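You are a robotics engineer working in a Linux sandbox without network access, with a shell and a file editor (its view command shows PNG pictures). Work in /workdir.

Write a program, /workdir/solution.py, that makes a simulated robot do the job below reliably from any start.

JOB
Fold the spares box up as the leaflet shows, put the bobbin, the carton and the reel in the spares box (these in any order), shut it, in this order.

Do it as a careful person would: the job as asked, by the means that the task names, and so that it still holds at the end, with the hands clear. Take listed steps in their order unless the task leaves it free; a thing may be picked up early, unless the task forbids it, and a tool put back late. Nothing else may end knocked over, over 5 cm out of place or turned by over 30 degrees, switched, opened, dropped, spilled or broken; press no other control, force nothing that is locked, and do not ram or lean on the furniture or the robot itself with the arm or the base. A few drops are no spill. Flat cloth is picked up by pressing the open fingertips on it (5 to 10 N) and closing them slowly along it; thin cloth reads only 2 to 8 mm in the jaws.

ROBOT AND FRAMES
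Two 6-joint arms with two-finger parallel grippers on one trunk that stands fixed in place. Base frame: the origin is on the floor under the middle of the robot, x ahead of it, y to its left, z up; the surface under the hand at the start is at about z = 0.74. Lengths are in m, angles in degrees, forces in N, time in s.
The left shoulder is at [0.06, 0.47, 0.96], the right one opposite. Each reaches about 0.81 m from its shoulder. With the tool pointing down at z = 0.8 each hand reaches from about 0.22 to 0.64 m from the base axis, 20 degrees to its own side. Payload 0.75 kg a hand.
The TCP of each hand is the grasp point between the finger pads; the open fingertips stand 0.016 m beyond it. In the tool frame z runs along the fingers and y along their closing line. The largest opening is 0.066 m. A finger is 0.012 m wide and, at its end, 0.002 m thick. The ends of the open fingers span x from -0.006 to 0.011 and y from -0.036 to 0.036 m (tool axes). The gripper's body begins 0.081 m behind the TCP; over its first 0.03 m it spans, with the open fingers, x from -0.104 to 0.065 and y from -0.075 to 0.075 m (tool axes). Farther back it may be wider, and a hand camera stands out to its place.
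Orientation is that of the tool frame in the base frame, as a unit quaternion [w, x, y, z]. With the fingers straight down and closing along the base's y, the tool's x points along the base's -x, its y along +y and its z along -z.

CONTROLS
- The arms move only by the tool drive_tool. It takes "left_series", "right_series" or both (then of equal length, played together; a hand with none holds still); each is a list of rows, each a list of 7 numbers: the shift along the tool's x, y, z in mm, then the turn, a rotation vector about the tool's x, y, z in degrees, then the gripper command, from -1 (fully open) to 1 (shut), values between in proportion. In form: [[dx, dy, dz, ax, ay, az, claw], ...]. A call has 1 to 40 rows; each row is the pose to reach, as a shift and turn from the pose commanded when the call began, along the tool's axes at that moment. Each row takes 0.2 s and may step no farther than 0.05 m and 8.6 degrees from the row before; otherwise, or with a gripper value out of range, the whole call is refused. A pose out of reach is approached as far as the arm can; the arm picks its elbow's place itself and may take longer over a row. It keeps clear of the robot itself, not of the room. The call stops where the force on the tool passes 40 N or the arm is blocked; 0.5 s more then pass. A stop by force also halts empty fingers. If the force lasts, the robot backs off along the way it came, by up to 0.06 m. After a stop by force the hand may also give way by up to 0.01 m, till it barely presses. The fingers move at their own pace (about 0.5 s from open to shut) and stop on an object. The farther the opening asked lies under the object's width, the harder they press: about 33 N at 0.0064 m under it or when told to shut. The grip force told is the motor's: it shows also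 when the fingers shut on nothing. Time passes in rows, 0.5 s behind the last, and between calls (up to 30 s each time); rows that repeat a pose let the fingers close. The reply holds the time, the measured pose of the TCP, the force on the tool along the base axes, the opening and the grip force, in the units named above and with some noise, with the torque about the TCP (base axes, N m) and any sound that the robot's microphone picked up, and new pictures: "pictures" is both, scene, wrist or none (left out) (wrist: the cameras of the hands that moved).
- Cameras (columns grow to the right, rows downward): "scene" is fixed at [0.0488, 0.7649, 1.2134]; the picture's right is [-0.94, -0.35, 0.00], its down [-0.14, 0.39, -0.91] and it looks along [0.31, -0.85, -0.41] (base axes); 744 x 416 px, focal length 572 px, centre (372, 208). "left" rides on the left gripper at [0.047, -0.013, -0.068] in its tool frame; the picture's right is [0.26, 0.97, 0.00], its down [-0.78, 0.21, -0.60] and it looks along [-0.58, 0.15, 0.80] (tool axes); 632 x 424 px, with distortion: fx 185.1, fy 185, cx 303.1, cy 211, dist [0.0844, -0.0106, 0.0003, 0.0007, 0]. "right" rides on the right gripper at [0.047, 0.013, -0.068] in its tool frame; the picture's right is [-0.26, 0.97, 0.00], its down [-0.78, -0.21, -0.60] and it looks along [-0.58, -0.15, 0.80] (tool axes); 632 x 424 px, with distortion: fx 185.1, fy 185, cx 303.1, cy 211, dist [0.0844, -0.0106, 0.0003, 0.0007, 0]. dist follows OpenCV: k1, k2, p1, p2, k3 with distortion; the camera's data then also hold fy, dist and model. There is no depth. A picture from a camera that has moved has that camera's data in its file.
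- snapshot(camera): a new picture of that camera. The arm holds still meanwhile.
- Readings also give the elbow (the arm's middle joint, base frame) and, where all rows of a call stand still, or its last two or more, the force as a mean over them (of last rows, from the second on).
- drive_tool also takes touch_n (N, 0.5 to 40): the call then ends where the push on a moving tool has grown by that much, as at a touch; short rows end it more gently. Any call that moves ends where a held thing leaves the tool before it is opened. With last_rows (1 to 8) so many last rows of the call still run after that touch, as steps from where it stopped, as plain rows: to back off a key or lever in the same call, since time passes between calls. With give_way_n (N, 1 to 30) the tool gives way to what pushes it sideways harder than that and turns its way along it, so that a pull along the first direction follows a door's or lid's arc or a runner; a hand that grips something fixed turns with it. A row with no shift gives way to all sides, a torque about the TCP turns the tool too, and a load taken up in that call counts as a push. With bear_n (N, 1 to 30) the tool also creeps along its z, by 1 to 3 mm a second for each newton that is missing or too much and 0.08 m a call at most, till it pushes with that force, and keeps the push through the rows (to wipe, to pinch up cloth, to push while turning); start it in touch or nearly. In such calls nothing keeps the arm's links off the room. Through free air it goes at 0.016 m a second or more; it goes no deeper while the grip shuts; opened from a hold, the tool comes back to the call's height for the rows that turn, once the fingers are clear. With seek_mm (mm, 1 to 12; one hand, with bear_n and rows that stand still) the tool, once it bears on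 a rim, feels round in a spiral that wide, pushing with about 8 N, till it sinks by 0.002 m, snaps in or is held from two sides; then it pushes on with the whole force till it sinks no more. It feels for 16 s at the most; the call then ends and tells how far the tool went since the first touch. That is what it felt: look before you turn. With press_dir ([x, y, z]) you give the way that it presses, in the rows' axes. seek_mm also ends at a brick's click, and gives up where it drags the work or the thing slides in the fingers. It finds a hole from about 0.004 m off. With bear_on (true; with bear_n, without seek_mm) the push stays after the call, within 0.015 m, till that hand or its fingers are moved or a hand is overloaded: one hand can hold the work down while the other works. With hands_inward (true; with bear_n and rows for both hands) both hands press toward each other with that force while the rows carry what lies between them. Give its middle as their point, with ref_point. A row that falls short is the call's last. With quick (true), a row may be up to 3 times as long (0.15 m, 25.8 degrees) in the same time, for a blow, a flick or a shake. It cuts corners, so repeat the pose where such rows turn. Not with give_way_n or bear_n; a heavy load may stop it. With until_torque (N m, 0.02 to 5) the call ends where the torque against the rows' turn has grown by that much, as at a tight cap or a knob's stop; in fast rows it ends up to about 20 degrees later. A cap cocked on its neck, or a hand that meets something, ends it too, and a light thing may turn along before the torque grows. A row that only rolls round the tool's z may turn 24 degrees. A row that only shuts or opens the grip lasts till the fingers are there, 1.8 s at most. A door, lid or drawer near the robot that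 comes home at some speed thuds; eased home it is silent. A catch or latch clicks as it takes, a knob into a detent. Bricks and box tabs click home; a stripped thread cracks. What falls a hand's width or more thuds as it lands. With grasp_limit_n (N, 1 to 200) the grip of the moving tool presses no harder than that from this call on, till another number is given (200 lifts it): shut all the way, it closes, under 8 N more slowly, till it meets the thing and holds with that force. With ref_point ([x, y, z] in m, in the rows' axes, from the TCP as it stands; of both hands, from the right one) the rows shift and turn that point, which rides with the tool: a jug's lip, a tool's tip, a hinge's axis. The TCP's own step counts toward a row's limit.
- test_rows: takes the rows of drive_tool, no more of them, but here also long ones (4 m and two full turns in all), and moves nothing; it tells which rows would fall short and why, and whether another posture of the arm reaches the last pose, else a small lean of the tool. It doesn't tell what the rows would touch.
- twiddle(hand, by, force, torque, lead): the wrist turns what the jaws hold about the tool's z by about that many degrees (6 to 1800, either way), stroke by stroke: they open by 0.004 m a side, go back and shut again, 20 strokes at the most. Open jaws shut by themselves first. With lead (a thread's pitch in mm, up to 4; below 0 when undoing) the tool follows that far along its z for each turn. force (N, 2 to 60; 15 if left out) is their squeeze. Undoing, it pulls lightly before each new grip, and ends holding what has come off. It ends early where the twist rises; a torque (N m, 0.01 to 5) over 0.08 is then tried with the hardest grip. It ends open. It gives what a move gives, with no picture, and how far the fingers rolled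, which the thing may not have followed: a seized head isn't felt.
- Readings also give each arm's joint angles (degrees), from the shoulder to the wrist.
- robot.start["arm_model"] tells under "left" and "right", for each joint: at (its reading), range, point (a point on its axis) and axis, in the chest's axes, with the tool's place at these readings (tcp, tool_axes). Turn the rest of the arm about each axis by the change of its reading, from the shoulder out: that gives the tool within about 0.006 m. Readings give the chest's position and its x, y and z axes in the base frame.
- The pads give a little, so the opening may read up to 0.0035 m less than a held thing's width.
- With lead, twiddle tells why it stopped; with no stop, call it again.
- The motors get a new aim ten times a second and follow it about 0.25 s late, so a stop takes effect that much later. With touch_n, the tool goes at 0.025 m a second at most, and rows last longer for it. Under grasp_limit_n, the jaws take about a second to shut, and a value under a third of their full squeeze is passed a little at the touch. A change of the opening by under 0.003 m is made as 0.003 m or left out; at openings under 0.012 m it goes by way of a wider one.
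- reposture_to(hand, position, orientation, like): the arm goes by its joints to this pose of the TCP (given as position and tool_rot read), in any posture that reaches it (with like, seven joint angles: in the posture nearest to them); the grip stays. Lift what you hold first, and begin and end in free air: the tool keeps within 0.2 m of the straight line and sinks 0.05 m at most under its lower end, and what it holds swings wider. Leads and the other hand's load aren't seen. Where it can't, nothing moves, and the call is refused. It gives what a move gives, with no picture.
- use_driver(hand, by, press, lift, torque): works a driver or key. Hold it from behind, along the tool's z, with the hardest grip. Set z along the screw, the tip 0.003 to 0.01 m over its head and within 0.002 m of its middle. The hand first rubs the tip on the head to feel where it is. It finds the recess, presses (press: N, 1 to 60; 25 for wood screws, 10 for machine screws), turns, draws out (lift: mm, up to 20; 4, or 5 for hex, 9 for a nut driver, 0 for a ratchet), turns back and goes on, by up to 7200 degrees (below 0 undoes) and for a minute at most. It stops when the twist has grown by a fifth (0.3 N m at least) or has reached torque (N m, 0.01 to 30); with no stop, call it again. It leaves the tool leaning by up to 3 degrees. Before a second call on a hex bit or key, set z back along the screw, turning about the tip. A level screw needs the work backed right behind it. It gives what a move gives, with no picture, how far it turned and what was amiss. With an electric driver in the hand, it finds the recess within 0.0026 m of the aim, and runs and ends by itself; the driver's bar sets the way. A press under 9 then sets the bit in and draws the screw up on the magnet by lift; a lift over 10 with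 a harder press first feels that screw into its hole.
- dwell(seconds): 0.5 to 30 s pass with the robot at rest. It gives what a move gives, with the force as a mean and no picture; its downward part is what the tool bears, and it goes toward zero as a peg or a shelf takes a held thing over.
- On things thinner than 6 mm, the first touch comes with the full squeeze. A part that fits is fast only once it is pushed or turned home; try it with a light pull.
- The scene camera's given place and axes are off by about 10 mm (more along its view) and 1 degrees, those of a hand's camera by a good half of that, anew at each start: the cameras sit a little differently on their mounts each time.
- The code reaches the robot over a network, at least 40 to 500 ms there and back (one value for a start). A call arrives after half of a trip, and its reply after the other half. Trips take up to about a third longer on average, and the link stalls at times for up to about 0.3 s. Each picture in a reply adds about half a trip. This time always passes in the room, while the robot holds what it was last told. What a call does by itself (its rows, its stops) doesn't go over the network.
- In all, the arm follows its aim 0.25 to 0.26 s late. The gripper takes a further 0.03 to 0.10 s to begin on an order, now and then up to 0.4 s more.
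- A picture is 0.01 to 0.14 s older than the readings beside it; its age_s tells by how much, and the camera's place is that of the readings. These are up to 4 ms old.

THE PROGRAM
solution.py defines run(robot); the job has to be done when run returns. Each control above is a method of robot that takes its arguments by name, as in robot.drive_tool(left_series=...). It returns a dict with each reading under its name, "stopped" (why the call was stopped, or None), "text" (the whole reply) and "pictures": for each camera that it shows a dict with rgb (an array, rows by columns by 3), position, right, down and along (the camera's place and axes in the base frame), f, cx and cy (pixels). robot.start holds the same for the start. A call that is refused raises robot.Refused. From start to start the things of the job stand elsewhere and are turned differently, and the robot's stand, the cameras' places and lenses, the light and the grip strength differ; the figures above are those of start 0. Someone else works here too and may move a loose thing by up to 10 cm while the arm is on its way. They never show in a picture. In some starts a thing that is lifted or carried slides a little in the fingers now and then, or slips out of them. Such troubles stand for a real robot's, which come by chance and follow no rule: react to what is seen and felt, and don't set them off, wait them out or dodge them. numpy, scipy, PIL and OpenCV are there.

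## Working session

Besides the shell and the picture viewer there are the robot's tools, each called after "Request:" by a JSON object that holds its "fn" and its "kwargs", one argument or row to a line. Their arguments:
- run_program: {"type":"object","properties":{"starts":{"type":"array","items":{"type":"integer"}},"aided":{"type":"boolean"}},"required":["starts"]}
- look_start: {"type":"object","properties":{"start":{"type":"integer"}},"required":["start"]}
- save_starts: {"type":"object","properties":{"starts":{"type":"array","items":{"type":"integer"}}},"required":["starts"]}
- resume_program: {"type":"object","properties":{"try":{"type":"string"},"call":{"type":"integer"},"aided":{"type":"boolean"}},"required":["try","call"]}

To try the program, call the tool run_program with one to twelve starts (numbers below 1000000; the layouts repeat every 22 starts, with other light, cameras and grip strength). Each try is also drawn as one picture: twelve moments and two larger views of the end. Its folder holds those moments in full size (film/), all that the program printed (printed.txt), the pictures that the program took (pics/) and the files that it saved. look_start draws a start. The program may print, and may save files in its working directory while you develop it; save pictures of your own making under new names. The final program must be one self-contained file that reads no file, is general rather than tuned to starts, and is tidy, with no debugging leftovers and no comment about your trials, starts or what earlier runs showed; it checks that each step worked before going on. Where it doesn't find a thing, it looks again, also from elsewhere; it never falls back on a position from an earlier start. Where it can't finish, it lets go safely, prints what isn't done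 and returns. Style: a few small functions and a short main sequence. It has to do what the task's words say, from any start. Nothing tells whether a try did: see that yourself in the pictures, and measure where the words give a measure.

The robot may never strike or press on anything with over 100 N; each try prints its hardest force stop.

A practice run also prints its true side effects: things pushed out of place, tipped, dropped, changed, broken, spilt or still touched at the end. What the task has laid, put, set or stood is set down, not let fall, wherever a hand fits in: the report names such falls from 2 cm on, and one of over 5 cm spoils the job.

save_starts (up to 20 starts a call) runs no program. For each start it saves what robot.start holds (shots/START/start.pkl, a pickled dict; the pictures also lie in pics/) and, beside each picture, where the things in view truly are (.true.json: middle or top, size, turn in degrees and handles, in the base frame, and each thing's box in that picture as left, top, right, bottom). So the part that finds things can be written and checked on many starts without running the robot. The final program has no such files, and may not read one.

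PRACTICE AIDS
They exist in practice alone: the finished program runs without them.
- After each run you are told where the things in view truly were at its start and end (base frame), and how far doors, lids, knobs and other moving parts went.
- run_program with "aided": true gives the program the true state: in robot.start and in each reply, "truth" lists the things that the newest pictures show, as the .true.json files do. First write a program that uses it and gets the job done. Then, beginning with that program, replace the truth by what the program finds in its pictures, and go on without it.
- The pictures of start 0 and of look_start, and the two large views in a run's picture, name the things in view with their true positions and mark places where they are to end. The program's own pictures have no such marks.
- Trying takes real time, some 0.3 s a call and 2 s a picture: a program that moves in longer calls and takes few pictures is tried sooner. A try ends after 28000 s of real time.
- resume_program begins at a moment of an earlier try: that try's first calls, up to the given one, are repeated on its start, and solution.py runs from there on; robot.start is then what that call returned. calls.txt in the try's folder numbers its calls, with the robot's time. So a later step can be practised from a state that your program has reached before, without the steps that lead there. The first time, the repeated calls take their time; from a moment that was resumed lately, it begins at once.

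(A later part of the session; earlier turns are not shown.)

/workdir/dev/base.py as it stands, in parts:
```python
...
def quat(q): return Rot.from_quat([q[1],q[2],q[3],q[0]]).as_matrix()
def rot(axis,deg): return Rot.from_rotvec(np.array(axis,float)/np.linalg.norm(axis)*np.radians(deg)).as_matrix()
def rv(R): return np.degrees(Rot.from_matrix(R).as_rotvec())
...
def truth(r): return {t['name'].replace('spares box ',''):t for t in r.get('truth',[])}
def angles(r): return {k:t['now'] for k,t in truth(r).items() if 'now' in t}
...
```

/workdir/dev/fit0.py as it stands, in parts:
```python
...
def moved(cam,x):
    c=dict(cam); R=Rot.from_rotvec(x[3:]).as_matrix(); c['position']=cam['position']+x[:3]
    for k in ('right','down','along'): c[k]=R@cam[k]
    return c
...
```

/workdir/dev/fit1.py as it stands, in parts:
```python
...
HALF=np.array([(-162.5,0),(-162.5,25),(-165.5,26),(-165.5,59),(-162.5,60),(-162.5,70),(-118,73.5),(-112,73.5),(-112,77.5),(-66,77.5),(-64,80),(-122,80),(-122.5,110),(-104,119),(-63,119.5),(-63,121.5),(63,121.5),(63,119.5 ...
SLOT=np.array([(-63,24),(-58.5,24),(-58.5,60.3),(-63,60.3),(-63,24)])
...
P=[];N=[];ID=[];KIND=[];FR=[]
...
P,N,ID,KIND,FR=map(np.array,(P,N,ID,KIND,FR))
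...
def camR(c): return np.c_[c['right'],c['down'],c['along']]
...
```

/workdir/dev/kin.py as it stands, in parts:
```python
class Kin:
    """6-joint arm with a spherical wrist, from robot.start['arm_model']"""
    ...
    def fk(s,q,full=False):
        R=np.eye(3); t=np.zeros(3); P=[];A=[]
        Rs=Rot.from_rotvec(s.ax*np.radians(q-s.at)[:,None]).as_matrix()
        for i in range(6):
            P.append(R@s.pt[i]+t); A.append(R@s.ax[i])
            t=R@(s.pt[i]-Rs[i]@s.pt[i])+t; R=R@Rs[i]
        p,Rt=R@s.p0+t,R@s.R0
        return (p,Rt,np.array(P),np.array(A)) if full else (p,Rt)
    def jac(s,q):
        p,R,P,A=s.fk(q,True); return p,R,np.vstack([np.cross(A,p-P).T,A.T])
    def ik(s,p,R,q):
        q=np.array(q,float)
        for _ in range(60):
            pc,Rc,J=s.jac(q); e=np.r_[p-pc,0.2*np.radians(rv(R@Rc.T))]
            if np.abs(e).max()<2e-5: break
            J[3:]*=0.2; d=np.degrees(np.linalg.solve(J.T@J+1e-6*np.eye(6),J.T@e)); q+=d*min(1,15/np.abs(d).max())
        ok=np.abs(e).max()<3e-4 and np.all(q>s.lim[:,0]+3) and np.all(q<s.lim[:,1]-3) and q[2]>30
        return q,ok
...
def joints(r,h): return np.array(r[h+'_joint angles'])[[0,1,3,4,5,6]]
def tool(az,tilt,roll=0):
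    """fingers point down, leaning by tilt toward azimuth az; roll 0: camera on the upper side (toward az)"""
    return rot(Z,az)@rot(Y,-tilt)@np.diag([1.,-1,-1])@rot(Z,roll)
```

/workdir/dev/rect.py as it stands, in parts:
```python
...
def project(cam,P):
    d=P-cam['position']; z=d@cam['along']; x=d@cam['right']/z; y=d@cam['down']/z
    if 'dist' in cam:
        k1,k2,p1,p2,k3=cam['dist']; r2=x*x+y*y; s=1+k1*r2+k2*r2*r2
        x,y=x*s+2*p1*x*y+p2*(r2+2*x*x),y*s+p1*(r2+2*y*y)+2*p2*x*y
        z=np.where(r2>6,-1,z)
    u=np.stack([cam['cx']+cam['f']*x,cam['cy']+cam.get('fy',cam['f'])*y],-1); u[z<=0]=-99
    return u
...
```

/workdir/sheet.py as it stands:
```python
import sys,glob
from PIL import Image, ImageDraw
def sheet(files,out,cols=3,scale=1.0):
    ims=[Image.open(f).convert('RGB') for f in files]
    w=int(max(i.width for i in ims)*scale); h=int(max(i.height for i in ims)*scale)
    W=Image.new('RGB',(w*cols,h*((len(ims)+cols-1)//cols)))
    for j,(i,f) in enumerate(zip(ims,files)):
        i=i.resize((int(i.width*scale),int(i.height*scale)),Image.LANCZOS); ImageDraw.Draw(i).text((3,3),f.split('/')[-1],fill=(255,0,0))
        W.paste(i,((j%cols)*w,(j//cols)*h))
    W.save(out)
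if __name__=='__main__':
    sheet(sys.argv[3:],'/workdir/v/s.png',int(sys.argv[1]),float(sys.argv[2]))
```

View /workdir/v/s.png

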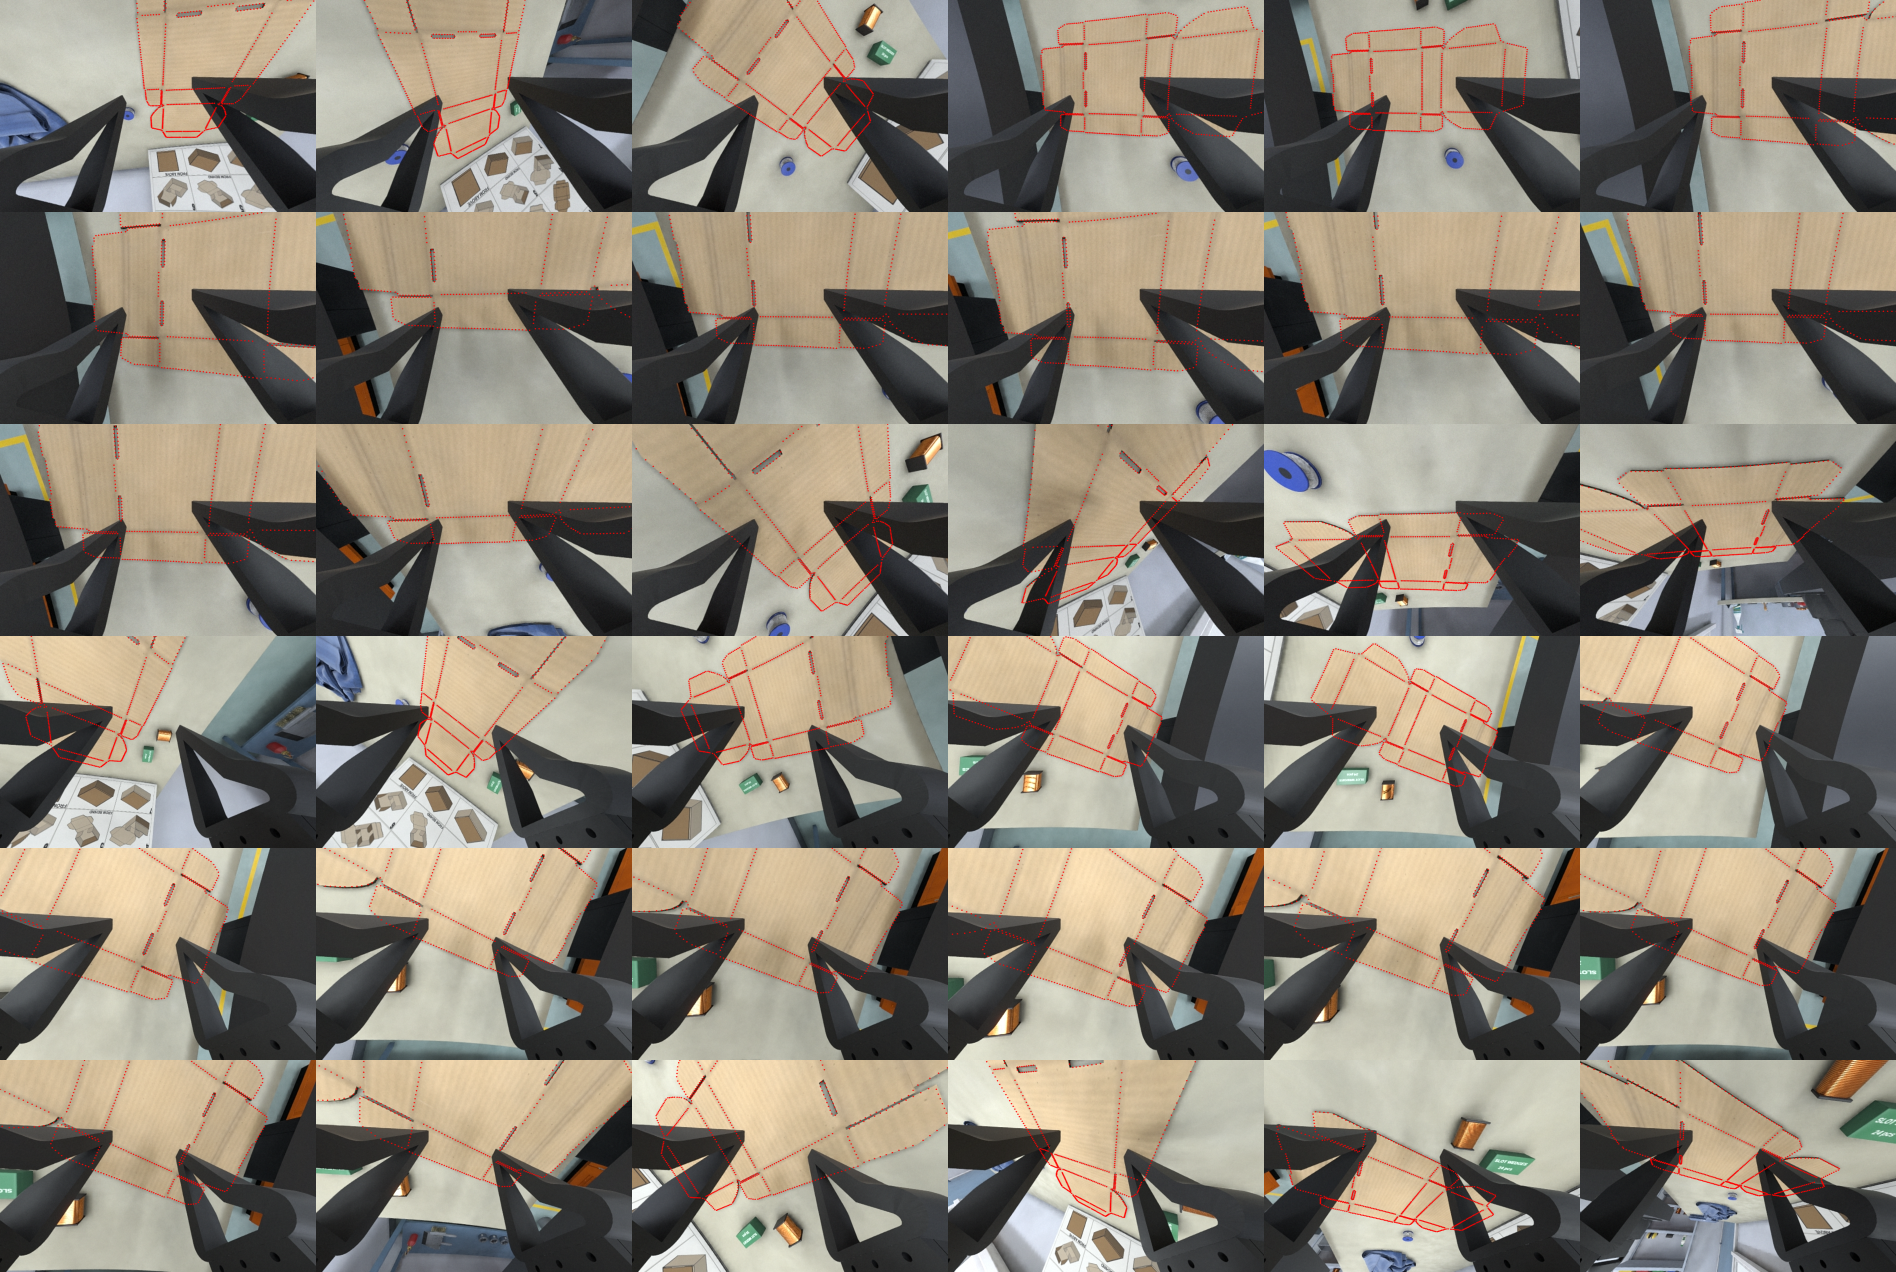

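```bash
cd /workdir; cat > dev/fit2.py <<'E'
from fit1 import *
exec(open('dev/kin.py').read())
fits=pickle.load(open('dev/fits.pkl','rb'))
s0=pickle.load(open('shots/20/start.pkl','rb'))
K={h:Kin(s0['arm_model'][h]) for h in ('left','right')}
# outline refinement
V0=np.vstack([HALF,SLOT[:4]]); nH=len(HALF)
SI=[(i,i+1) for i in range(nH-1)]+[(nH+i,nH+(i+1)%4) for i in range(4)]
SG=np.sign(P[:,1]+1e-12); 
def pts(V):
    Q=P.copy(); m=KIND==0; ia=np.array([SI[i][0] for i in ID[m]]); ib=np.array([SI[i][1] for i in ID[m]])
    q=(V[ia]+(V[ib]-V[ia])*FR[m,None])/1000; q[:,1]*=SG[m]; Q[m,:2]=q; return Q
def res(x):
    V=V0+x[:V0.size].reshape(-1,2); Q=pts(V); out=[(x[:V0.size])*0.1]; y=x[V0.size:]
    for i,(t,r,c0,cam,ob,n,ok) in enumerate(fits):
        c=moved(cam,y[8+6*i:14+6*i]*.001); j=4*(t=='left'); c['f']=c['f']+y[j]; c['fy']=c['fy']+y[j]; c['cx']=c['cx']+y[j+1]; c['cy']=c['cy']+y[j+2]; c['dist']=c['dist']+[y[j+3]*.01,0,0,0,0]
        out.append(((project(c,Q[ok])-ob[ok])*n[ok]).sum(1))
    return np.concatenate(out)
s=least_squares(res,np.zeros(V0.size+8+6*len(fits)),loss='cauchy',f_scale=.4,max_nfev=12)
V=V0+s.x[:V0.size].reshape(-1,2); print(V.round(1).tolist()); y=s.x[V0.size:]; print(y[:8],np.median(np.abs(s.fun)))
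cams=[moved(f[3],y[8+6*i:14+6*i]*.001) for i,f in enumerate(fits)]
pickle.dump(cams,open('dev/cams.pkl','wb'))
E
time python3 dev/fit2.py
cat > dev/fit3.py <<'E'
from fit1 import *
exec(open('dev/kin.py').read())
fits=pickle.load(open('dev/fits.pkl','rb')); cams=pickle.load(open('dev/cams.pkl','rb'))
s0=pickle.load(open('shots/20/start.pkl','rb'))
K={h:Kin(s0['arm_model'][h]) for h in ('left','right')}
def model(h,r,x,mode):
    q=joints(r,h); p0,R0,Pj,Aj=K[h].fk(q,True); pr,Rr=np.array(r[h+'_position']),quat(r[h+'_tool_rot'])
    dq=x[:6].copy()
    if mode>0:
        com=[(Pj[1]+Pj[2])/2,(Pj[2]+Pj[4])/2,Pj[4]+(p0-Pj[4])*.4]; m=[1.4,1.2,1.0]
        tau=np.array([sum(Aj[j]@np.cross(c-Pj[j],-9.8*mm*Z) for k,(c,mm) in enumerate(zip(com,m)) if j<=[1,3,5][k]) for j in range(6)])
        dq+=tau*x[12:18]
    p1,R1=K[h].fk(q+dq); D=R1@R0.T; p,R=pr+p1-p0,D@Rr
    c=r['pictures'][h]; cp=Rr.T@(c['position']-pr); cR=Rr.T@camR(c)
    return p+R@(cp+x[6:9]/1000),R@Rot.from_rotvec(np.radians(x[9:12])).as_matrix()@cR,p,R
for mode in (0,1):
  def res(y):
    out=[y[:12]*.02,y[18:30]*.02,y[12:18]*.1,y[30:36]*.1,y[36:]*[1,1,1,2]]; Bx=rot(Z,y[39])@B
    for f,c in zip(fits,cams):
        h=f[0]; p,R,_,_=model(h,f[1],y[:18] if h=='right' else y[18:36],mode)
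        out.append(np.r_[(p-(o+Bx@c['position']))*1000-y[36:39],rv(R@(Bx@camR(c)).T)*3])
    return np.concatenate(out)
  s=least_squares(res,np.zeros(40)); print(mode,s.x[:18].round(2),s.x[18:36].round(2),s.x[36:].round(2),sep='\n'); e=s.fun[40:].reshape(-1,6); print(e.std(0)/[1,1,1,3,3,3]); 
  if mode==0: print((e/[1,1,1,3,3,3]).round(2))
E
python3 dev/fit3.py
```

```text
[[-161.2, 0.1], [-161.3, 25.4], [-164.3, 26.0], [-164.1, 59.8], [-161.2, 60.2], [-161.1, 70.6], [-118.7, 73.4], [-112.4, 73.5], [-111.8, 77.7], [-65.1, 77.3], [-65.1, 79.9], [-121.9, 79.7], [-121.9, 109.2], [-102.0, 119.3], [-63.8, 119.3], [-62.8, 121.2], [63.3, 121.4], [63.1, 119.5], [95.3, 119.6], [115.4, 109.6], [115.8, 79.9], [64.1, 79.8], [65.2, 76.3], [111.2, 76.5], [113.4, 73.2], [117.8, 72.8], [119.3, 79.0], [125.0, 87.9], [138.3, 98.6], [158.2, 109.0], [213.9, 109.0], [227.8, 73.6], [234.0, 72.4], [234.6, 67.7], [271.7, 55.4], [271.7, 0.0], [-62.3, 23.6], [-57.8, 23.7], [-57.9, 60.2], [-62.3, 60.0]]
[ 0.4577 -0.2204  0.5336  0.0637  0.4162 -1.0099  0.2622  0.1383] 0.15915847162808822
0
[ 1.06  0.29  0.19 -2.72 -1.47  0.77 -2.65 -5.56  2.1   0.23  0.69 -0.59  0.   -0.   -0.    0.    0.   -0.  ]
[-0.27 -0.18  0.41  0.55 -0.1   9.68 -5.18 11.76 -3.88 -0.6   0.    8.62 -0.   -0.    0.   -0.   -0.    0.  ]
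[ 1.   -0.54  0.45  0.44]
[0.3943 0.3198 0.274  0.1493 0.0809 0.0716]
[[ 0.85 -0.03  0.09  0.34 -0.1   0.01]
 [ 0.42 -0.29  0.06  0.22  0.15  0.03]
 [ 0.49 -0.31 -0.19  0.13  0.03  0.  ]
 [ 0.46  0.07  0.03  0.    0.01 -0.1 ]
 [ 0.79  0.13 -1.13 -0.08  0.04 -0.14]
 [ 0.04  0.04  0.53  0.08  0.09 -0.05]
 [-0.33  0.34  0.42 -0.15  0.19  0.03]
 [-0.26 -0.32 -0.05 -0.05  0.02  0.09]
 [-0.37 -0.21 -0.3   0.05  0.07 -0.01]
 [-0.3   0.62 -0.   -0.1   0.03 -0.  ]
 [-0.03  0.35  0.18 -0.17  0.1   0.09]
 [ 0.25  0.49 -0.08 -0.18  0.12  0.09]
 [-0.31 -0.27 -0.    0.03  0.06 -0.01]
 [ 0.19 -0.28  0.17  0.48 -0.03 -0.05]
 [-0.6  -0.19  0.04  0.09 -0.03  0.16]
 [-0.68 -0.28  0.35 -0.04  0.1   0.07]
 [-0.02 -0.17 -0.17  0.27 -0.18  0.16]
 [-0.18 -0.08  0.15  0.01 -0.05  0.16]
 [ 1.1   0.78 -0.24 -0.35  0.12 -0.06]
 [ 0.51  0.25  0.04 -0.08  0.12 -0.  ]
 [ 0.25  0.19 -0.16 -0.1   0.02 -0.01]
 [-0.06  0.23 -0.11 -0.07 -0.01  0.08]
 [ 0.22 -0.53 -0.14  0.08  0.01  0.07]
 [ 0.16 -0.09  0.2   0.05  0.11 -0.03]
 [-0.07  0.35  0.02  0.07  0.19  0.01]
 [-0.27  0.03 -0.02  0.13 -0.02 -0.03]
 [-0.14 -0.12 -0.04  0.04 -0.01 -0.01]
 [ 0.06 -0.06  0.14  0.01  0.04  0.05]
 [-0.    0.02  0.09  0.07  0.01 -0.02]
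 [ 0.12 -0.16 -0.19  0.04  0.02 -0.01]
 [-0.27 -0.26 -0.21  0.03  0.05 -0.02]
 [ 0.17 -0.85  0.51 -0.05 -0.03 -0.06]
 [-0.14 -0.06  0.15 -0.04  0.02 -0.1 ]
 [-0.29 -0.16  0.08  0.07  0.05 -0.01]
 [-0.39  0.36  0.18 -0.14 -0.13 -0.1 ]
 [-0.35 -0.05  0.07  0.07 -0.08 -0.05]]
1
[ 1.08  0.76 -0.22 -2.72 -1.42 -1.24 -2.91 -3.97  1.75  0.22  0.69  1.44 -0.   -0.04  0.09 -0.07 -0.72  0.01]
[-0.28 -0.22  0.32  0.57 -0.12  9.78 -5.18 11.85 -3.89 -0.6   0.01  8.73 -0.    0.    0.03  0.08  0.31  0.03]
[ 1.   -0.45  0.42  0.43]
[0.3607 0.3141 0.307  0.1432 0.0782 0.0748]
real	0m14.901s
user	0m18.424s
sys	0m0.437s
```

```bash
cd /workdir; python3 - <<'E'
exec(open('dev/base.py').read()); exec(open('dev/kin.py').read())
log=pickle.load(open('runs/005_start20/log.pkl','rb'))
s=pickle.load(open('shots/20/start.pkl','rb'))
K={h:Kin(s['arm_model'][h]) for h in ('left','right')}
prev={h:joints(s,h) for h in K}
np.set_printoptions(precision=2,suppress=True,linewidth=200,formatter={'float':lambda x:'%6.2f'%x})
for t,r,c in log:
    if not t: continue
    h=t; q=joints(r,h); qm,_=K[h].ik(np.array(r[h+'_position']),quat(r[h+'_tool_rot']),q); qc,_=K[h].ik(*c[h],q)
    print(h[0],'move',(qc-prev[h]),'err',qm-qc); prev[h]=qc
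E
```

```text
r move [  2.66  12.70   7.46  -0.06 -20.93   2.81] err [ -0.26  -0.42  -0.67   0.18   0.65  -0.55]
r move [ -5.33  -5.32  14.83  30.25 -29.14 -25.37] err [  0.13   1.45  -0.45  -0.45   0.34   0.34]
r move [ -0.00  -0.00   0.01   0.04  -0.03  44.97] err [ -0.02   1.42  -0.37  -0.23   0.33  -0.05]
r move [ -0.84  -0.61   1.36   9.53  -2.80  36.58] err [  0.17   1.31  -0.41  -0.36   0.40   0.27]
r move [ -8.21   7.66 -13.37  -1.61   8.99  -3.04] err [ -0.06  -1.12   0.77   0.01   0.26   0.36]
r move [ 15.44  -8.60  21.98   7.03 -18.65   1.54] err [ -0.09   1.42  -0.42  -0.38   0.31   0.06]
r move [ -0.00   7.71   1.19  15.34  -5.41 -16.88] err [  0.01  -0.33  -0.82  -1.29   0.42   1.45]
r move [ -9.14  -1.92   0.66 -14.87   6.37   6.21] err [  0.31   1.44  -0.69  -0.18   0.20   0.38]
r move [  2.11   3.42  -6.76  -4.56   1.39   6.93] err [  0.09  -0.85   0.45   0.17  -0.11   0.08]
r move [  1.87   3.71  -7.35  -4.42   1.95   6.59] err [ -0.04  -0.25  -0.27   0.05   0.03   0.10]
r move [ -1.87  -3.71   7.35   4.42  -1.95  -6.59] err [  0.12   1.84  -0.95  -0.06   0.54   0.24]
r move [  0.00  -3.68  -0.52  -4.30   3.27   5.05] err [ -0.11   1.80  -0.43   0.56   0.03  -0.79]
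r move [ -0.00   3.68   0.52   4.30  -3.27  -5.05] err [ -0.12  -0.24  -0.92   0.15   0.73  -0.18]
r move [  5.07   4.89 -15.26 -33.44  19.51  33.55] err [ -0.23  -0.43   0.13   0.15  -0.08  -0.07]
r move [ -5.07  -4.89  15.25  33.40 -19.46 -93.52] err [  0.20   1.33  -0.33  -0.10   0.21   0.32]
r move [  0.00   0.00  -0.01  -0.10   0.02 -59.91] err [  0.01   1.21  -0.25  -0.16   0.19   0.46]
r move [  3.90  -3.18  -5.43 -41.09  25.62 -23.08] err [ -0.20   1.47  -0.34   0.19   0.00  -0.15]
r move [ -3.14  -1.37   5.35  21.02 -17.59 -18.21] err [  0.02   1.68  -0.39   0.30   0.22  -0.07]
l move [  4.78  11.76   0.49  -0.06 -13.01   4.83] err [ -0.43  -0.79   0.61   0.25  -0.07  -0.42]
l move [ -4.82  -5.73  15.44  33.95 -25.81 -27.57] err [ -0.07   1.42  -0.63  -0.21   0.79  -0.12]
l move [ -0.00  -0.01   0.02   0.05  -0.03  44.95] err [ -0.02   1.33  -0.24   0.13   0.14  -0.70]
l move [ -0.60  -0.90   1.82   9.79  -2.05  36.64] err [ -0.04   1.40  -0.50  -0.15   0.37  -0.37]
l move [ -4.87  11.65 -20.12  -4.91   9.16   3.48] err [ -0.03  -0.67   0.31   0.04   0.28  -0.21]
l move [  9.72 -15.53  33.92  15.23 -18.56 -12.27] err [ -0.59   1.79  -0.73   0.03   0.37  -0.73]
l move [ -0.00   8.74   1.22  17.12  -4.63 -19.24] err [ -0.34  -0.42  -0.68  -0.56   0.35   0.12]
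l move [ -9.11   2.87  -9.15 -23.82   7.37  15.86] err [ -0.26  -0.78   0.69   1.01  -0.10  -1.46]
l move [  3.69   1.86  -3.67  -2.20  -0.60   5.76] err [ -0.24  -0.42   0.31   0.81   0.19  -0.93]
l move [  3.43   2.14  -4.23  -2.79  -0.19   6.10] err [ -0.38  -0.99   0.97   0.79   0.08  -1.09]
l move [ -3.43  -2.14   4.23   2.78   0.19  -6.10] err [ -0.02   1.16  -0.25   0.34  -0.03  -0.57]
l move [ -0.00  -3.85  -0.52  -4.50   3.20   5.40] err [ -0.25   1.35   0.23   0.87  -0.21  -1.32]
l move [  0.00   3.85   0.52   4.50  -3.20  -5.40] err [ -0.21  -1.09   0.32   0.65   0.02  -0.84]
l move [  6.07   3.59 -12.93 -35.94  14.97  36.56] err [ -0.22  -0.79   0.64   0.43  -0.18  -0.58]
l move [ -6.08  -3.58  12.90  35.89 -14.92 -96.51] err [  0.23   1.05  -0.42  -0.40  -0.14   0.48]
l move [  0.01  -0.00  -0.01  -0.10   0.01 -59.90] err [ -0.02   0.99  -0.19  -0.08   0.17   0.33]
l move [  1.87  -1.21  -9.38 -45.11  23.29 -21.83] err [ -0.31   1.58   0.06   0.49  -0.02  -0.27]
l move [ -2.16  -2.40   7.25  23.89 -15.82 -19.26] err [  0.08   1.50  -0.57  -0.37   0.50   0.23]
```

```bash
cd /workdir; python3 - <<'E'
exec(open('dev/base.py').read()); exec(open('dev/kin.py').read())
log=pickle.load(open('runs/005_start20/log.pkl','rb'))
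s=pickle.load(open('shots/20/start.pkl','rb'))
K={h:Kin(s['arm_model'][h]) for h in ('left','right')}
for H in K:
  E=[];T=[]
  for t,r,c in log:
    if t!=H: continue
    h=t; q=joints(r,h); qm,_=K[h].ik(np.array(r[h+'_position']),quat(r[h+'_tool_rot']),q); qc,_=K[h].ik(*c[h],q)
    J=K[h].jac(qm)[2]; T.append(J.T@np.r_[r[h+'_force'],r[h+'_moment']]); E.append(np.radians(qm-qc))
  E,T=np.array(E),np.array(T)
  for j in range(6):
    c=np.polyfit(E[:,j],T[:,j],1); print(H,j,c,np.std(T[:,j]),np.std(T[:,j]-np.polyval(c,E[:,j])))
E
```

```text
left 0 [23.8421 -0.0193] 0.48464068612427874 0.47763282394858003
left 1 [12.7562  0.2341] 0.628294248583589 0.581464768953653
left 2 [163.4796  -0.0975] 1.7035884430037918 0.8410424241714489
left 3 [-11.6464   0.0669] 0.13499000647614842 0.09679114362467076
left 4 [-80.0231   0.1093] 0.9765731542143782 0.9073800929438729
left 5 [-1.0466 -0.0147] 0.052761522158565326 0.05183950202370321
right 0 [-45.2605  -0.0647] 0.45432009811676355 0.4383696612769866
right 1 [27.9267 -0.0973] 0.8329498113499026 0.6722221565786797
right 2 [136.769    0.3506] 1.4220643345274582 0.9918919306020799
right 3 [-3.3276  0.0269] 0.106196281481297 0.1037756087060589
right 4 [-51.6218  -0.0855] 0.8359560144306543 0.8099660663446179
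right 5 [-0.7324 -0.0078] 0.040626050837502536 0.040209691504263484
```

```bash
cd /workdir; cat > dev/arm2.py <<'E'
LAG=np.array([.2,1.0,.55,.35,.25,.35]); SAG=np.array([0,.35,0,0,.2,0])
class Arms2:
    def __init__(s,robot,dq):
        s.robot=robot; s.r=robot.start; s.dq=dq; s.log=[]
        s.K={h:Kin(model_of(robot)[h]) for h in dq}; s.cmd={}; s.grip={}; s.aim={}; s.dir={}
        for h in dq:
            s.cmd[h]=s.read(h); s.grip[h]=float(np.clip(1-2*s.r[h+'_gripper_width']/.066,-1,1)); s.aim[h]=s.q(h); s.dir[h]=np.zeros(6)
    def read(s,h): return np.array(s.r[h+'_position']),quat(s.r[h+'_tool_rot'])
    def q(s,h): return s.K[h].ik(*s.read(h),joints(s.r,h))[0]+s.dq[h]
    def pose(s,h): return s.K[h].fk(s.q(h))
    def rows(s,h,path,step,astep):
        K=s.K[h]; p0,R0=s.cmd[h]; rows=[]; q=s.aim[h]; p,R=K.fk(q)
        for w in path:
            pn=p if w[0] is None else np.array(w[0],float); S=R if len(w)<2 or w[1] is None else w[1]
            g=w[2] if len(w)>2 and w[2] is not None else s.grip[h]; s.grip[h]=g
            d=rv(R.T@S); n=max(1,int(np.ceil(max(np.linalg.norm(pn-p)/step,np.linalg.norm(d)/astep))))
            for i in range(1,n+1):
                qn,ok=K.ik(p+(pn-p)*i/n,R@Rot.from_rotvec(np.radians(d*i/n)).as_matrix(),q)
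                if not ok: print('IK!',h,qn.round(0))
                s.dir[h]=np.clip(s.dir[h]+(qn-q)/0.3,-1,1); q=qn
                pi,Ri=K.fk(q-s.dq[h]+LAG*s.dir[h]-SAG)
                rows.append([*(R0.T@(pi-p0)*1000),*rv(R0.T@Ri),g])
            p,R=pn,S
        s.cmd[h]=(pi,Ri); s.aim[h]=q
        return rows
    def go(s,left=None,right=None,step=0.025,astep=6,hold=0,tag='',show=(),**kw):
        ser={}
        for h,path in (('left',left),('right',right)):
            if path is not None: ser[h]=s.rows(h,path,step,astep)
        n=max(len(v) for v in ser.values())+hold
        for v in ser.values(): v+= [v[-1]]*(n-len(v))
        s.r=s.robot.drive_tool(**{k+'_series':[[float(x) for x in r] for r in v] for k,v in ser.items()},**kw)
        s.log.append((tag,s.r,dict(s.cmd),dict(s.aim)))
        T=truth(s.r); b=T.get('spares box'); msg=f"{len(s.log)} {tag} t={s.r['time_s']}"
        for h in ser:
            p,R=s.pose(h); pa,Ra=s.K[h].fk(s.aim[h]); msg+=f" | {h[0]} p={(s.B.T@(p-s.o)*1000).round(1)} e={(s.B.T@(p-pa)*1000).round(1)} a={np.linalg.norm(rv(R@Ra.T)):.1f} F={s.r[h+'_force']} w={s.r[h+'_gripper_width']*1000:.0f}"
        if b: msg+=f" | box {(s.B.T@(b['centre']-s.o)*1000).round(0)} {b['yaw']:.0f} {b['tilt']}"
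        print(msg,{short(k):round(v) for k,v in angles(s.r).items() if abs(v)>1},s.r['stopped'] or '')
        for l in s.r['text'].split('\n'):
            if any(k in l for k in ('sound','reach','short','stop','click')): print('   ',l)
        return s.r
    def P(s,u,v,z): return s.o+s.B@np.array([u,v,z])/1000
    def T(s,az,tilt,roll): return s.B@tool(az,tilt,roll)
    def at(s,uvz,R,tip=(0,0,16)): return s.P(*uvz)-R@np.array(tip)/1000
    def save(s): pickle.dump(s.log,open('log.pkl','wb'))
def short(k): return ''.join(w[0] for w in k.split()).upper() if k not in('lid',) else k
def model_of(robot): return robot.start['arm_model']
E
cat > dev/e3.py <<'E'
DQ={'right':np.array([1.06,.29,.19,-2.72,-1.47,0]),'left':np.array([-.27,-.18,.41,.55,-.1,0])}
def run(robot):
    A=Arms2(robot,DQ); A.o=np.array([.360,.0255,.74]); A.B=rot(Z,-11+.44)
    RL=A.T(-90,30,-90); RR=A.T(90,45,-90)
    RL=A.T(-90,30,90)
    tip=(0,-34,16)
    print((RR@np.array(tip))[2],(RR@np.array([0,34,16]))[2])
    A.go(left=[(A.at((0,30,60),RL),RL,1)],right=[(A.at((0,-132,50),RR,tip),RR,-1)],pictures='both',hold=1)
    for z in (20,5,-5,-15,-25,-35): A.go(left=[(A.at((0,30,z),RL),RL,1)],hold=2,tag='press%d'%z)
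    for z in (10,0,-5): A.go(right=[(A.at((0,-132,z),RR,tip),RR)],tag='down')
    for v in (-122,-115,-108): A.go(right=[(A.at((0,v,-3),RR,tip),RR)],tag='in',pictures='wrist')
    for a in (10,20,35,50,70,90):
        A.go(right=[(A.at((0,-76-32*np.cos(np.radians(a)),32*np.sin(np.radians(a))),RR,tip),RR)],tag='arc%d'%a,pictures='wrist' if a in (20,50,90) else 'none')
    A.go(right=[(A.at((0,-135,35),RR,tip),RR)],tag='back',pictures='both')
    A.go(right=[(None,)],hold=20,tag='wait')
    A.save()
E
./mk dev/base.py dev/kin.py dev/arm2.py dev/e3.py
```

```text
(no output)
```

Request:
{"fn": "run_program", "kwargs": {
  "starts": [20],
  "aided": true
}}

```text
start 20: the program ran to its end; ended at 28 s after 21 calls; force stops 1, the hardest at 40 N; side effects: none; picture: runs/006_start20/film.png
truly, at the start (base frame, m): spares box middle [0.359, 0.026, 0.741], turned -101.0 degrees; bobbin middle [0.453, 0.191, 0.749], turned -82.0 degrees; spares box inside top [0.361, 0.025, 0.743], turned -101.0 degrees; carton middle [0.53, 0.168, 0.748], turned 8.0 degrees; reel middle [0.463, -0.172, 0.749], turned -161.0 degrees; spares box left side middle [0.378, 0.123, 0.741], turned to -0.0 degrees (shut 90.0, open 0.0); spares box left front ear middle [0.288, 0.14, 0.741], turned to -0.0 degrees (shut 90.0, open 0.0); spares box left back ear middle [0.465, 0.106, 0.741], turned to 0.0 degrees (shut 90.0, open 0.0); spares box right side middle [0.341, -0.072, 0.741], turned to -0.0 degrees (shut 90.0, open 0.0); spares box front wall middle [0.272, 0.042, 0.741], turned to -0.0 degrees (shut 90.0, open 0.0); spares box right back ear middle [0.428, -0.088, 0.741], turned to 0.0 degrees (shut 90.0, open 0.0); spares box back wall middle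 [0.447, 0.009, 0.741], turned to -0.0 degrees (shut 90.0, open 0.0); spares box right front ear middle [0.251, -0.055, 0.741], turned to -0.0 degrees (shut 90.0, open 0.0); spares box wall top middle [0.246, 0.047, 0.741], turned to -0.0 degrees (shut 90.0, open 0.0); spares box left lid wing middle [0.549, 0.08, 0.741], turned to 0.0 degrees (shut 90.0, open 0.0); spares box inner wall middle [0.221, 0.052, 0.741], turned to 0.0 degrees (shut 90.0, open 0.0)
truly, at the end (base frame, m): spares box middle [0.371, 0.009, 0.741], turned -100.0 degrees; bobbin middle [0.453, 0.191, 0.749], turned -82.0 degrees; spares box inside top [0.372, 0.009, 0.743], turned -100.0 degrees; carton middle [0.53, 0.168, 0.748], turned 8.0 degrees; reel middle [0.463, -0.172, 0.749], turned -161.0 degrees; spares box left side middle [0.388, 0.107, 0.742], turned to 0.2 degrees (shut 90.0, open 0.0); spares box right side middle [0.353, -0.088, 0.742], turned to 0.1 degrees (shut 90.0, open 0.0); spares box back wall middle [0.458, -0.007, 0.742], turned to 0.0 degrees (shut 90.0, open 0.0); spares box front wall middle [0.283, 0.025, 0.742], turned to 0.1 degrees (shut 90.0, open 0.0); spares box left back ear middle [0.476, 0.091, 0.742], turned to 0.3 degrees (shut 90.0, open 0.0); spares box right front ear middle [0.263, -0.072, 0.742], turned to 0.1 degrees (shut 90.0, open 0.0); spares box left front ear middle [0.298, 0.123, 0.742], turned to 0.2 degrees (shut 90.0, open 0.0); spares box wall top middle [0.257, 0.03, 0.742], turned to 0.0 degrees (shut 90.0, open 0.0); spares box right back ear middle [0.44, -0.104, 0.742], turned to 0.3 degrees (shut 90.0, open 0.0); spares box inner wall middle [0.232, 0.034, 0.742], turned to 0.0 degrees (shut 90.0, open 0.0); spares box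 lid middle [0.541, -0.022, 0.742], turned to -0.0 degrees (shut 90.0, open 0.0)
truly, parts that move: spares box left side turns from 90 (shut) to 0 (open) degrees: -0 at the start, -0 to 0.2 on the way, 0.2 at the end; spares box left front ear turns from 90 (shut) to 0 (open) degrees: -0 at the start, -0 to 0.2 on the way, 0.2 at the end; spares box left back ear turns from 90 (shut) to 0 (open) degrees: 0 at the start, 0 to 0.3 on the way, 0.3 at the end; spares box right side turns from 90 (shut) to 0 (open) degrees: -0 at the start, -0 to 0.1 on the way, 0.1 at the end; spares box front wall turns from 90 (shut) to 0 (open) degrees: -0 at the start, -0 to 0.1 on the way, 0.1 at the end; spares box right back ear turns from 90 (shut) to 0 (open) degrees: 0 at the start, 0 to 0.3 on the way, 0.3 at the end; spares box back wall turns from 90 (shut) to 0 (open) degrees: -0 at the start, -0 to 0.1 on the way, 0 at the end; spares box right front ear turns from 90 (shut) to 0 (open) degrees: -0 at the start, -0 to 0.1 on the way, 0.1 at the end
t 40 N
    stopped in row 3 (left hand): the force on the tool passed its limit at 40 N (the readings are from after the stop); the commanded pose is now the measured one
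8 down t=11.6 | r p=[  -0.9 -120.5   51.3] e=[-0.9 -1.2  5.9] a=0.8 F=[-3.3, -3.6, 3.4] w=66 | box [ 14. -14.   2.] -100 0 {} 
    stops so far: 1, the hardest at 40 N
9 down t=12.4 | r p=[   1.3 -117.1   43.4] e=[1.3 2.1 8. ] a=1.3 F=[-3.2, -3.8, 2.9] w=66 | box [ 14. -14.   2.] -100 0 {} 
    stops so far: 1, the hardest at 40 N
10 down t=13.3 | r p=[   1.3 -116.6   37.8] e=[1.3 2.7 7.4] a=1.2 F=[-2.3, -3.0, 2.8] w=66 | box [ 14. -14.   2.] -100 0 {} 
    stops so far: 1, the hardest at 40 N
11 in t=14.1 | r p=[  -0.8 -105.9   38.7] e=[-0.8  3.4  6.3] a=0.8 F=[-3.5, -3.8, 1.5] w=66 | box [ 14. -14.   1.] -100 0 {} 
    stops so far: 1, the hardest at 40 N
12 in t=15.1 | r p=[ -0.7 -99.5  38.4] e=[-0.7  2.8  6. ] a=0.8 F=[-2.1, -3.7, 3.1] w=66 | box [ 14. -14.   1.] -100 0 {} 
    stops so far: 1, the hardest at 40 N
13 in t=16.0 | r p=[ -0.5 -92.1  38.1] e=[-0.5  3.2  5.8] a=0.6 F=[-3.6, -3.9, 2.8] w=66 | box [ 14. -14.   1.] -100 0 {} 
    stops so far: 1, the hardest at 40 N
14 arc10 t=17.0 | r p=[ -0.1 -89.9  46.8] e=[-0.1  4.9  5.9] a=0.9 F=[3.6, 1.2, -4.3] w=66 | box [ 14. -14.   1.] -100 0 {} 
    stops so far: 1, the hardest at 40 N
15 arc20 t=17.9 | r p=[ -0.3 -89.7  52.6] e=[-0.3  3.6  6.3] a=0.8 F=[1.4, 0.7, -3.9] w=66 | box [ 14. -14.   1.] -100 0 {} 
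    stops so far: 1, the hardest at 40 N
16 arc35 t=18.9 | r p=[ -1.2 -87.   59.6] e=[-1.2  2.5  5.9] a=0.9 F=[0.3, -2.4, -3.5] w=66 | box [ 14. -14.   1.] -100 0 {} 
    stops so far: 1, the hardest at 40 N
17 arc50 t=19.7 | r p=[ -1.6 -81.5  67.4] e=[-1.6  2.4  7.5] a=1.0 F=[-0.3, -1.0, -3.4] w=66 | box [ 14. -14.   1.] -100 0 {} 
    stops so far: 1, the hardest at 40 N
18 arc70 t=20.8 | r p=[ -0.2 -69.8  75.7] e=[-0.2  4.4 10.3] a=1.2 F=[-1.5, -2.1, -1.4] w=66 | box [ 14. -14.   1.] -100 0 {} 
    stops so far: 1, the hardest at 40 N
19 arc90 t=21.7 | r p=[ -1.  -60.4  72.5] e=[-1.   2.9  5.2] a=0.8 F=[-3.3, -4.9, 2.2] w=66 | box [ 14. -14.   1.] -100 0 {} 
    stops so far: 1, the hardest at 40 N
20 back t=23.1 | r p=[   0.4 -121.1   76.6] e=[0.4 1.2 6.3] a=0.8 F=[3.9, 4.5, -3.3] w=66 | box [ 14. -14.   1.] -100 0 {} 
    stops so far: 1, the hardest at 40 N
21 wait t=28.1 | r p=[  -0.  -122.1   77. ] e=[-0.   0.2  6.6] a=0.8 F=[2.1, 3.4, -2.9] w=66 | box [ 14. -14.   1.] -100 0 {} 
    stops so far: 1, the hardest at 40 N
```

```bash
cd /workdir; head -14 runs/006_start20/printed.txt | cut -c1-250;  python3 sheet.py 3 0.9 runs/006_start20/pics/001_*.png $(ls runs/006_start20/pics/*right.png | tail -n +3 | head -3)
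```

```text
-35.35533905932738 12.727922061357859
1  t=2.5 | l p=[-0.2 39.5 70.3] e=[-0.2  1.5 -3.6] a=0.6 F=[-3.9, 3.5, 2.2] w=0 | r p=[  -2.7 -120.9   86. ] e=[-2.7 -1.6  0.7] a=0.5 F=[0.0, 1.7, 1.5] w=66 | box [-1.  0.  1.] -101 0 {} 
2 press20 t=4.2 | l p=[ 1.6 37.1 32.6] e=[ 1.6 -0.9 -1.2] a=0.3 F=[0.5, -1.3, 1.8] w=0 | box [-1.  0.  1.] -101 0 {} 
3 press5 t=5.4 | l p=[-0.7 38.4 17.9] e=[-0.7  0.4 -1. ] a=0.4 F=[-3.8, 5.0, 5.0] w=0 | box [-1. -1.  1.] -101 0 {} 
4 press-5 t=6.7 | l p=[ 2.8 34.4 17.4] e=[ 2.8 -3.6  8.5] a=1.1 F=[-6.6, 8.7, 14.1] w=0 | box [ 3. -4.  1.] -101 0 {} 
5 press-15 t=7.9 | l p=[ 7.7 30.3 17. ] e=[ 7.7 -7.7 18.2] a=2.1 F=[-7.1, 10.4, 20.5] w=0 | box [ 8. -8.  1.] -100 0 {} 
6 press-25 t=9.2 | l p=[10.5 27.3 17.1] e=[ 10.5 -10.7  28.3] a=2.9 F=[-9.8, 14.8, 27.9] w=0 | box [ 11. -12.   1.] -100 0 {} 
7 press-35 t=10.5 | l p=[13.1 23.2 19.6] e=[ 13.1 -14.8  40.8] a=4.0 F=[-0.7, -0.1, 0.6] w=0 | box [ 14. -14.   2.] -100 0 {} stopped in row 3 (left hand): the force on the tool passed its limit at 40 N (the readings are from after the stop); the com
    stops so far: 1, the hardest at 40 N
    stopped in row 3 (left hand): the force on the tool passed its limit at 40 N (the readings are from after the stop); the commanded pose is now the measured one
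8 down t=11.6 | r p=[  -0.9 -120.5   51.3] e=[-0.9 -1.2  5.9] a=0.8 F=[-3.3, -3.6, 3.4] w=66 | box [ 14. -14.   2.] -100 0 {} 
    stops so far: 1, the hardest at 40 N
9 down t=12.4 | r p=[   1.3 -117.1   43.4] e=[1.3 2.1 8. ] a=1.3 F=[-3.2, -3.8, 2.9] w=66 | box [ 14. -14.   2.] -100 0 {} 
    stops so far: 1, the hardest at 40 N
```

View /workdir/v/s.png

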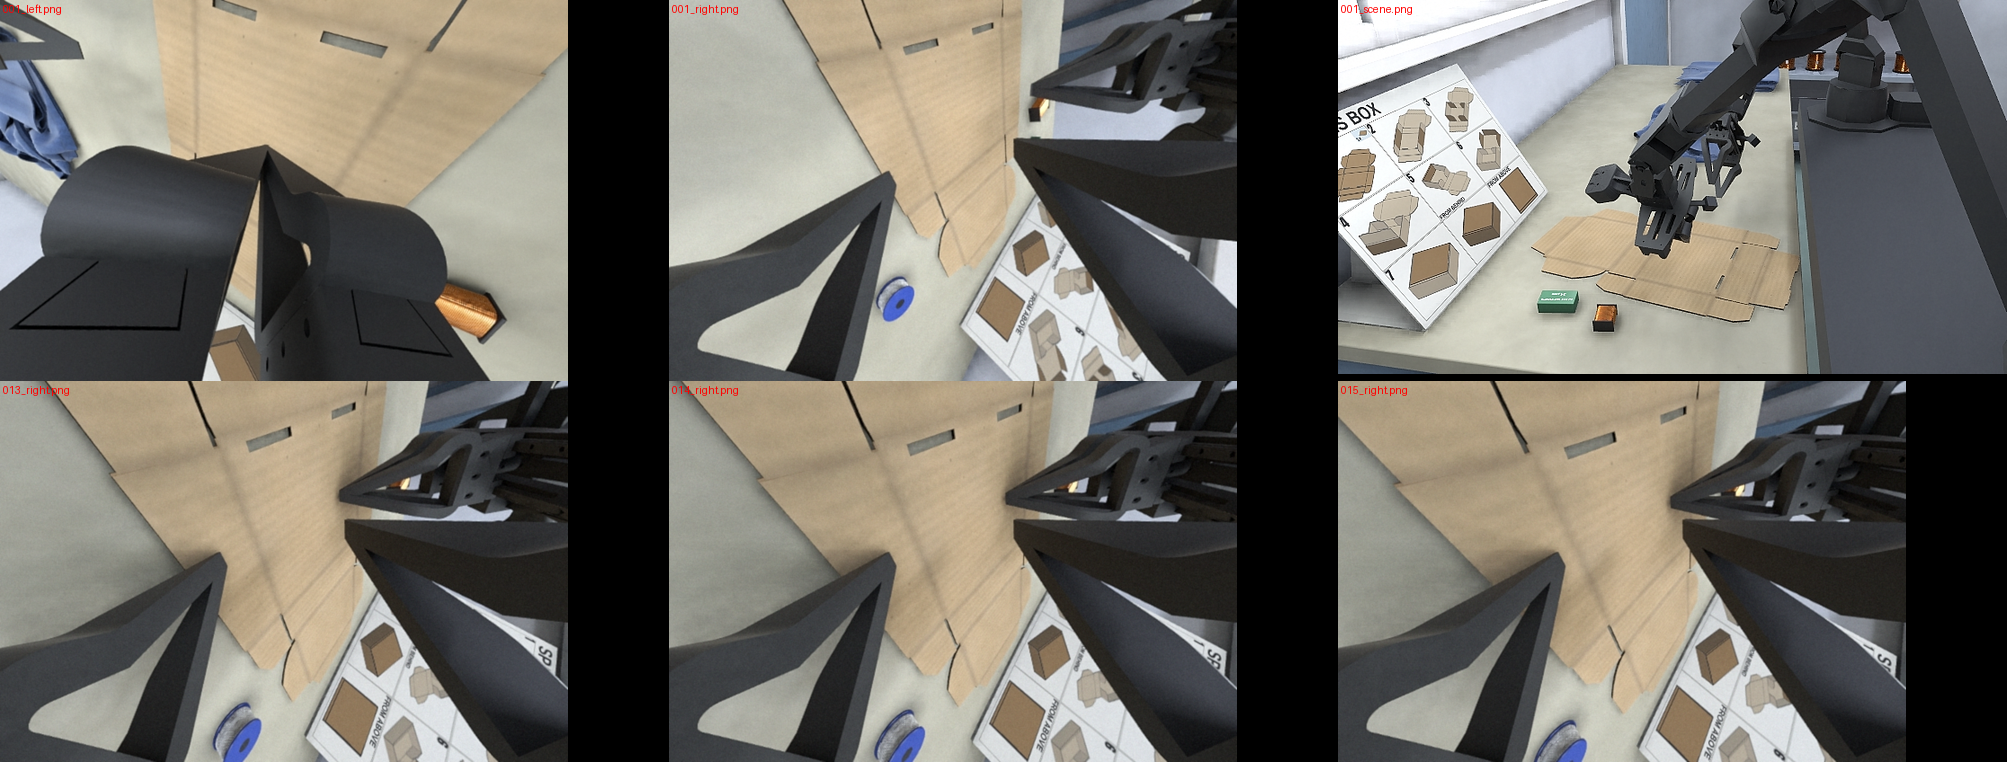

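```bash
cd /workdir; python3 - <<'E'
exec(open('dev/base.py').read()); exec(open('dev/kin.py').read())
log=pickle.load(open('runs/006_start20/log.pkl','rb'))
s=pickle.load(open('shots/20/start.pkl','rb'))
K={h:Kin(s['arm_model'][h]) for h in ('left','right')}
np.set_printoptions(precision=2,suppress=True,linewidth=200,formatter={'float':lambda x:'%6.2f'%x})
for t,r,c,a in log[:7]:
    h='left'; q=joints(r,h); qm,_=K[h].ik(np.array(r[h+'_position']),quat(r[h+'_tool_rot']),q); qc,_=K[h].ik(*c[h],q)
    J=K[h].jac(qm)[2]; print(t,'err',qm-qc,'tau',J.T@np.r_[r[h+'_force'],r[h+'_moment']],'Jz',J[2],r[h+'_moment'])
print(log[6][1]['text'])
for t,r,c,a in log[5:9]: print(r['right_position'],c['right'][0])
E
```

```text
 err [ -0.34  -0.14  -0.40  -0.71   0.86   0.34] tau [  0.64  -0.20   1.40  -0.17   1.09  -0.05] Jz [ -0.00  -0.50  -0.28   0.06  -0.01  -0.00] [0.06, 0.11, -0.12]
press20 err [ -0.21  -0.30  -0.82  -0.20   0.33   0.01] tau [  0.32  -1.03  -0.85   0.19   0.03  -0.04] Jz [ -0.00  -0.51  -0.27   0.06   0.00  -0.00] [0.04, 0.13, -0.12]
press5 err [ -0.20  -0.51  -0.23  -0.77   0.73   0.73] tau [  0.17  -1.19   1.18  -0.22   1.09  -0.08] Jz [ -0.00  -0.50  -0.26   0.06   0.01  -0.00] [0.0, 0.1, -0.15]
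press-5 err [ -0.14  -1.42  -0.02  -0.08   0.74   0.08] tau [  0.23  -4.77   0.66   0.01   1.93  -0.03] Jz [ -0.00  -0.51  -0.27   0.06   0.01  -0.00] [0.04, 0.26, -0.19]
press-15 err [ -0.10  -2.19  -0.38  -0.20   0.99   0.60] tau [ -0.00  -7.76  -0.48   0.25   2.21  -0.04] Jz [ -0.00  -0.52  -0.27   0.06   0.01  -0.00] [0.01, 0.39, -0.28]
press-25 err [ -0.07  -3.26  -0.50  -0.25   1.33   1.02] tau [ -0.18 -10.58  -0.57   0.30   2.96  -0.03] Jz [ -0.00  -0.52  -0.27   0.06   0.01  -0.00] [0.04, 0.49, -0.34]
press-35 err [  0.11  -4.68  -0.44  -0.32   1.53   1.38] tau [  0.20  -0.33  -0.11   0.09  -0.04   0.04] Jz [ -0.00  -0.52  -0.28   0.06   0.01  -0.00] [-0.02, -0.13, 0.13]
time_s: 10.5
left_position: [0.3763, 0.0439, 0.7594]
left_tool_rot: [-0.002, 0.101, 0.954, -0.283]
left_force: [-0.7, -0.1, 0.6]
left_mean force: [-11.58, 16.08, 33.82]
left_moment: [-0.02, -0.13, 0.13]
left_gripper_width: 0.0
left_grasp_force: 0.1
left_joint angles: [44.1, 42.6, 0.0, 92.8, 50.6, 33.9, -8.5]
left_elbow: [0.237, 0.2979, 1.1409]
right_position: [0.342, -0.0933, 0.8321]
right_tool_rot: [0.028, 0.115, 0.91, 0.398]
right_force: [0.0, 0.0, 0.6]
right_mean force: [-0.44, 0.37, 1.62]
right_moment: [0.1, 0.06, 0.08]
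right_gripper_width: 0.0659
right_grasp_force: 0.1
right_joint angles: [42.6, 22.9, 0.0, 121.9, 101.8, 26.2, -36.4]
right_elbow: [0.1859, -0.354, 1.213]
left joints allow a turn about the tool's z of: [160.0, -180.0]
chest position: [-0.0001, -0.0002, 0.9598]
chest axes: [[1.0, 0.0, 0.0], [0.0, 1.0, 0.0], [0.0, 0.0, 1.0]]
stops so far: 1, the hardest at 40 N
stopped in row 3 (left hand): the force on the tool passed its limit at 40 N (the readings are from after the stop); the commanded pose is now the measured one
[0.3422, -0.0931, 0.8323] [  0.34  -0.10   0.83]
[0.342, -0.0933, 0.8321] [  0.34  -0.10   0.83]
[0.3466, -0.092, 0.7993] [  0.35  -0.09   0.79]
[0.3499, -0.0893, 0.7915] [  0.35  -0.09   0.78]
```

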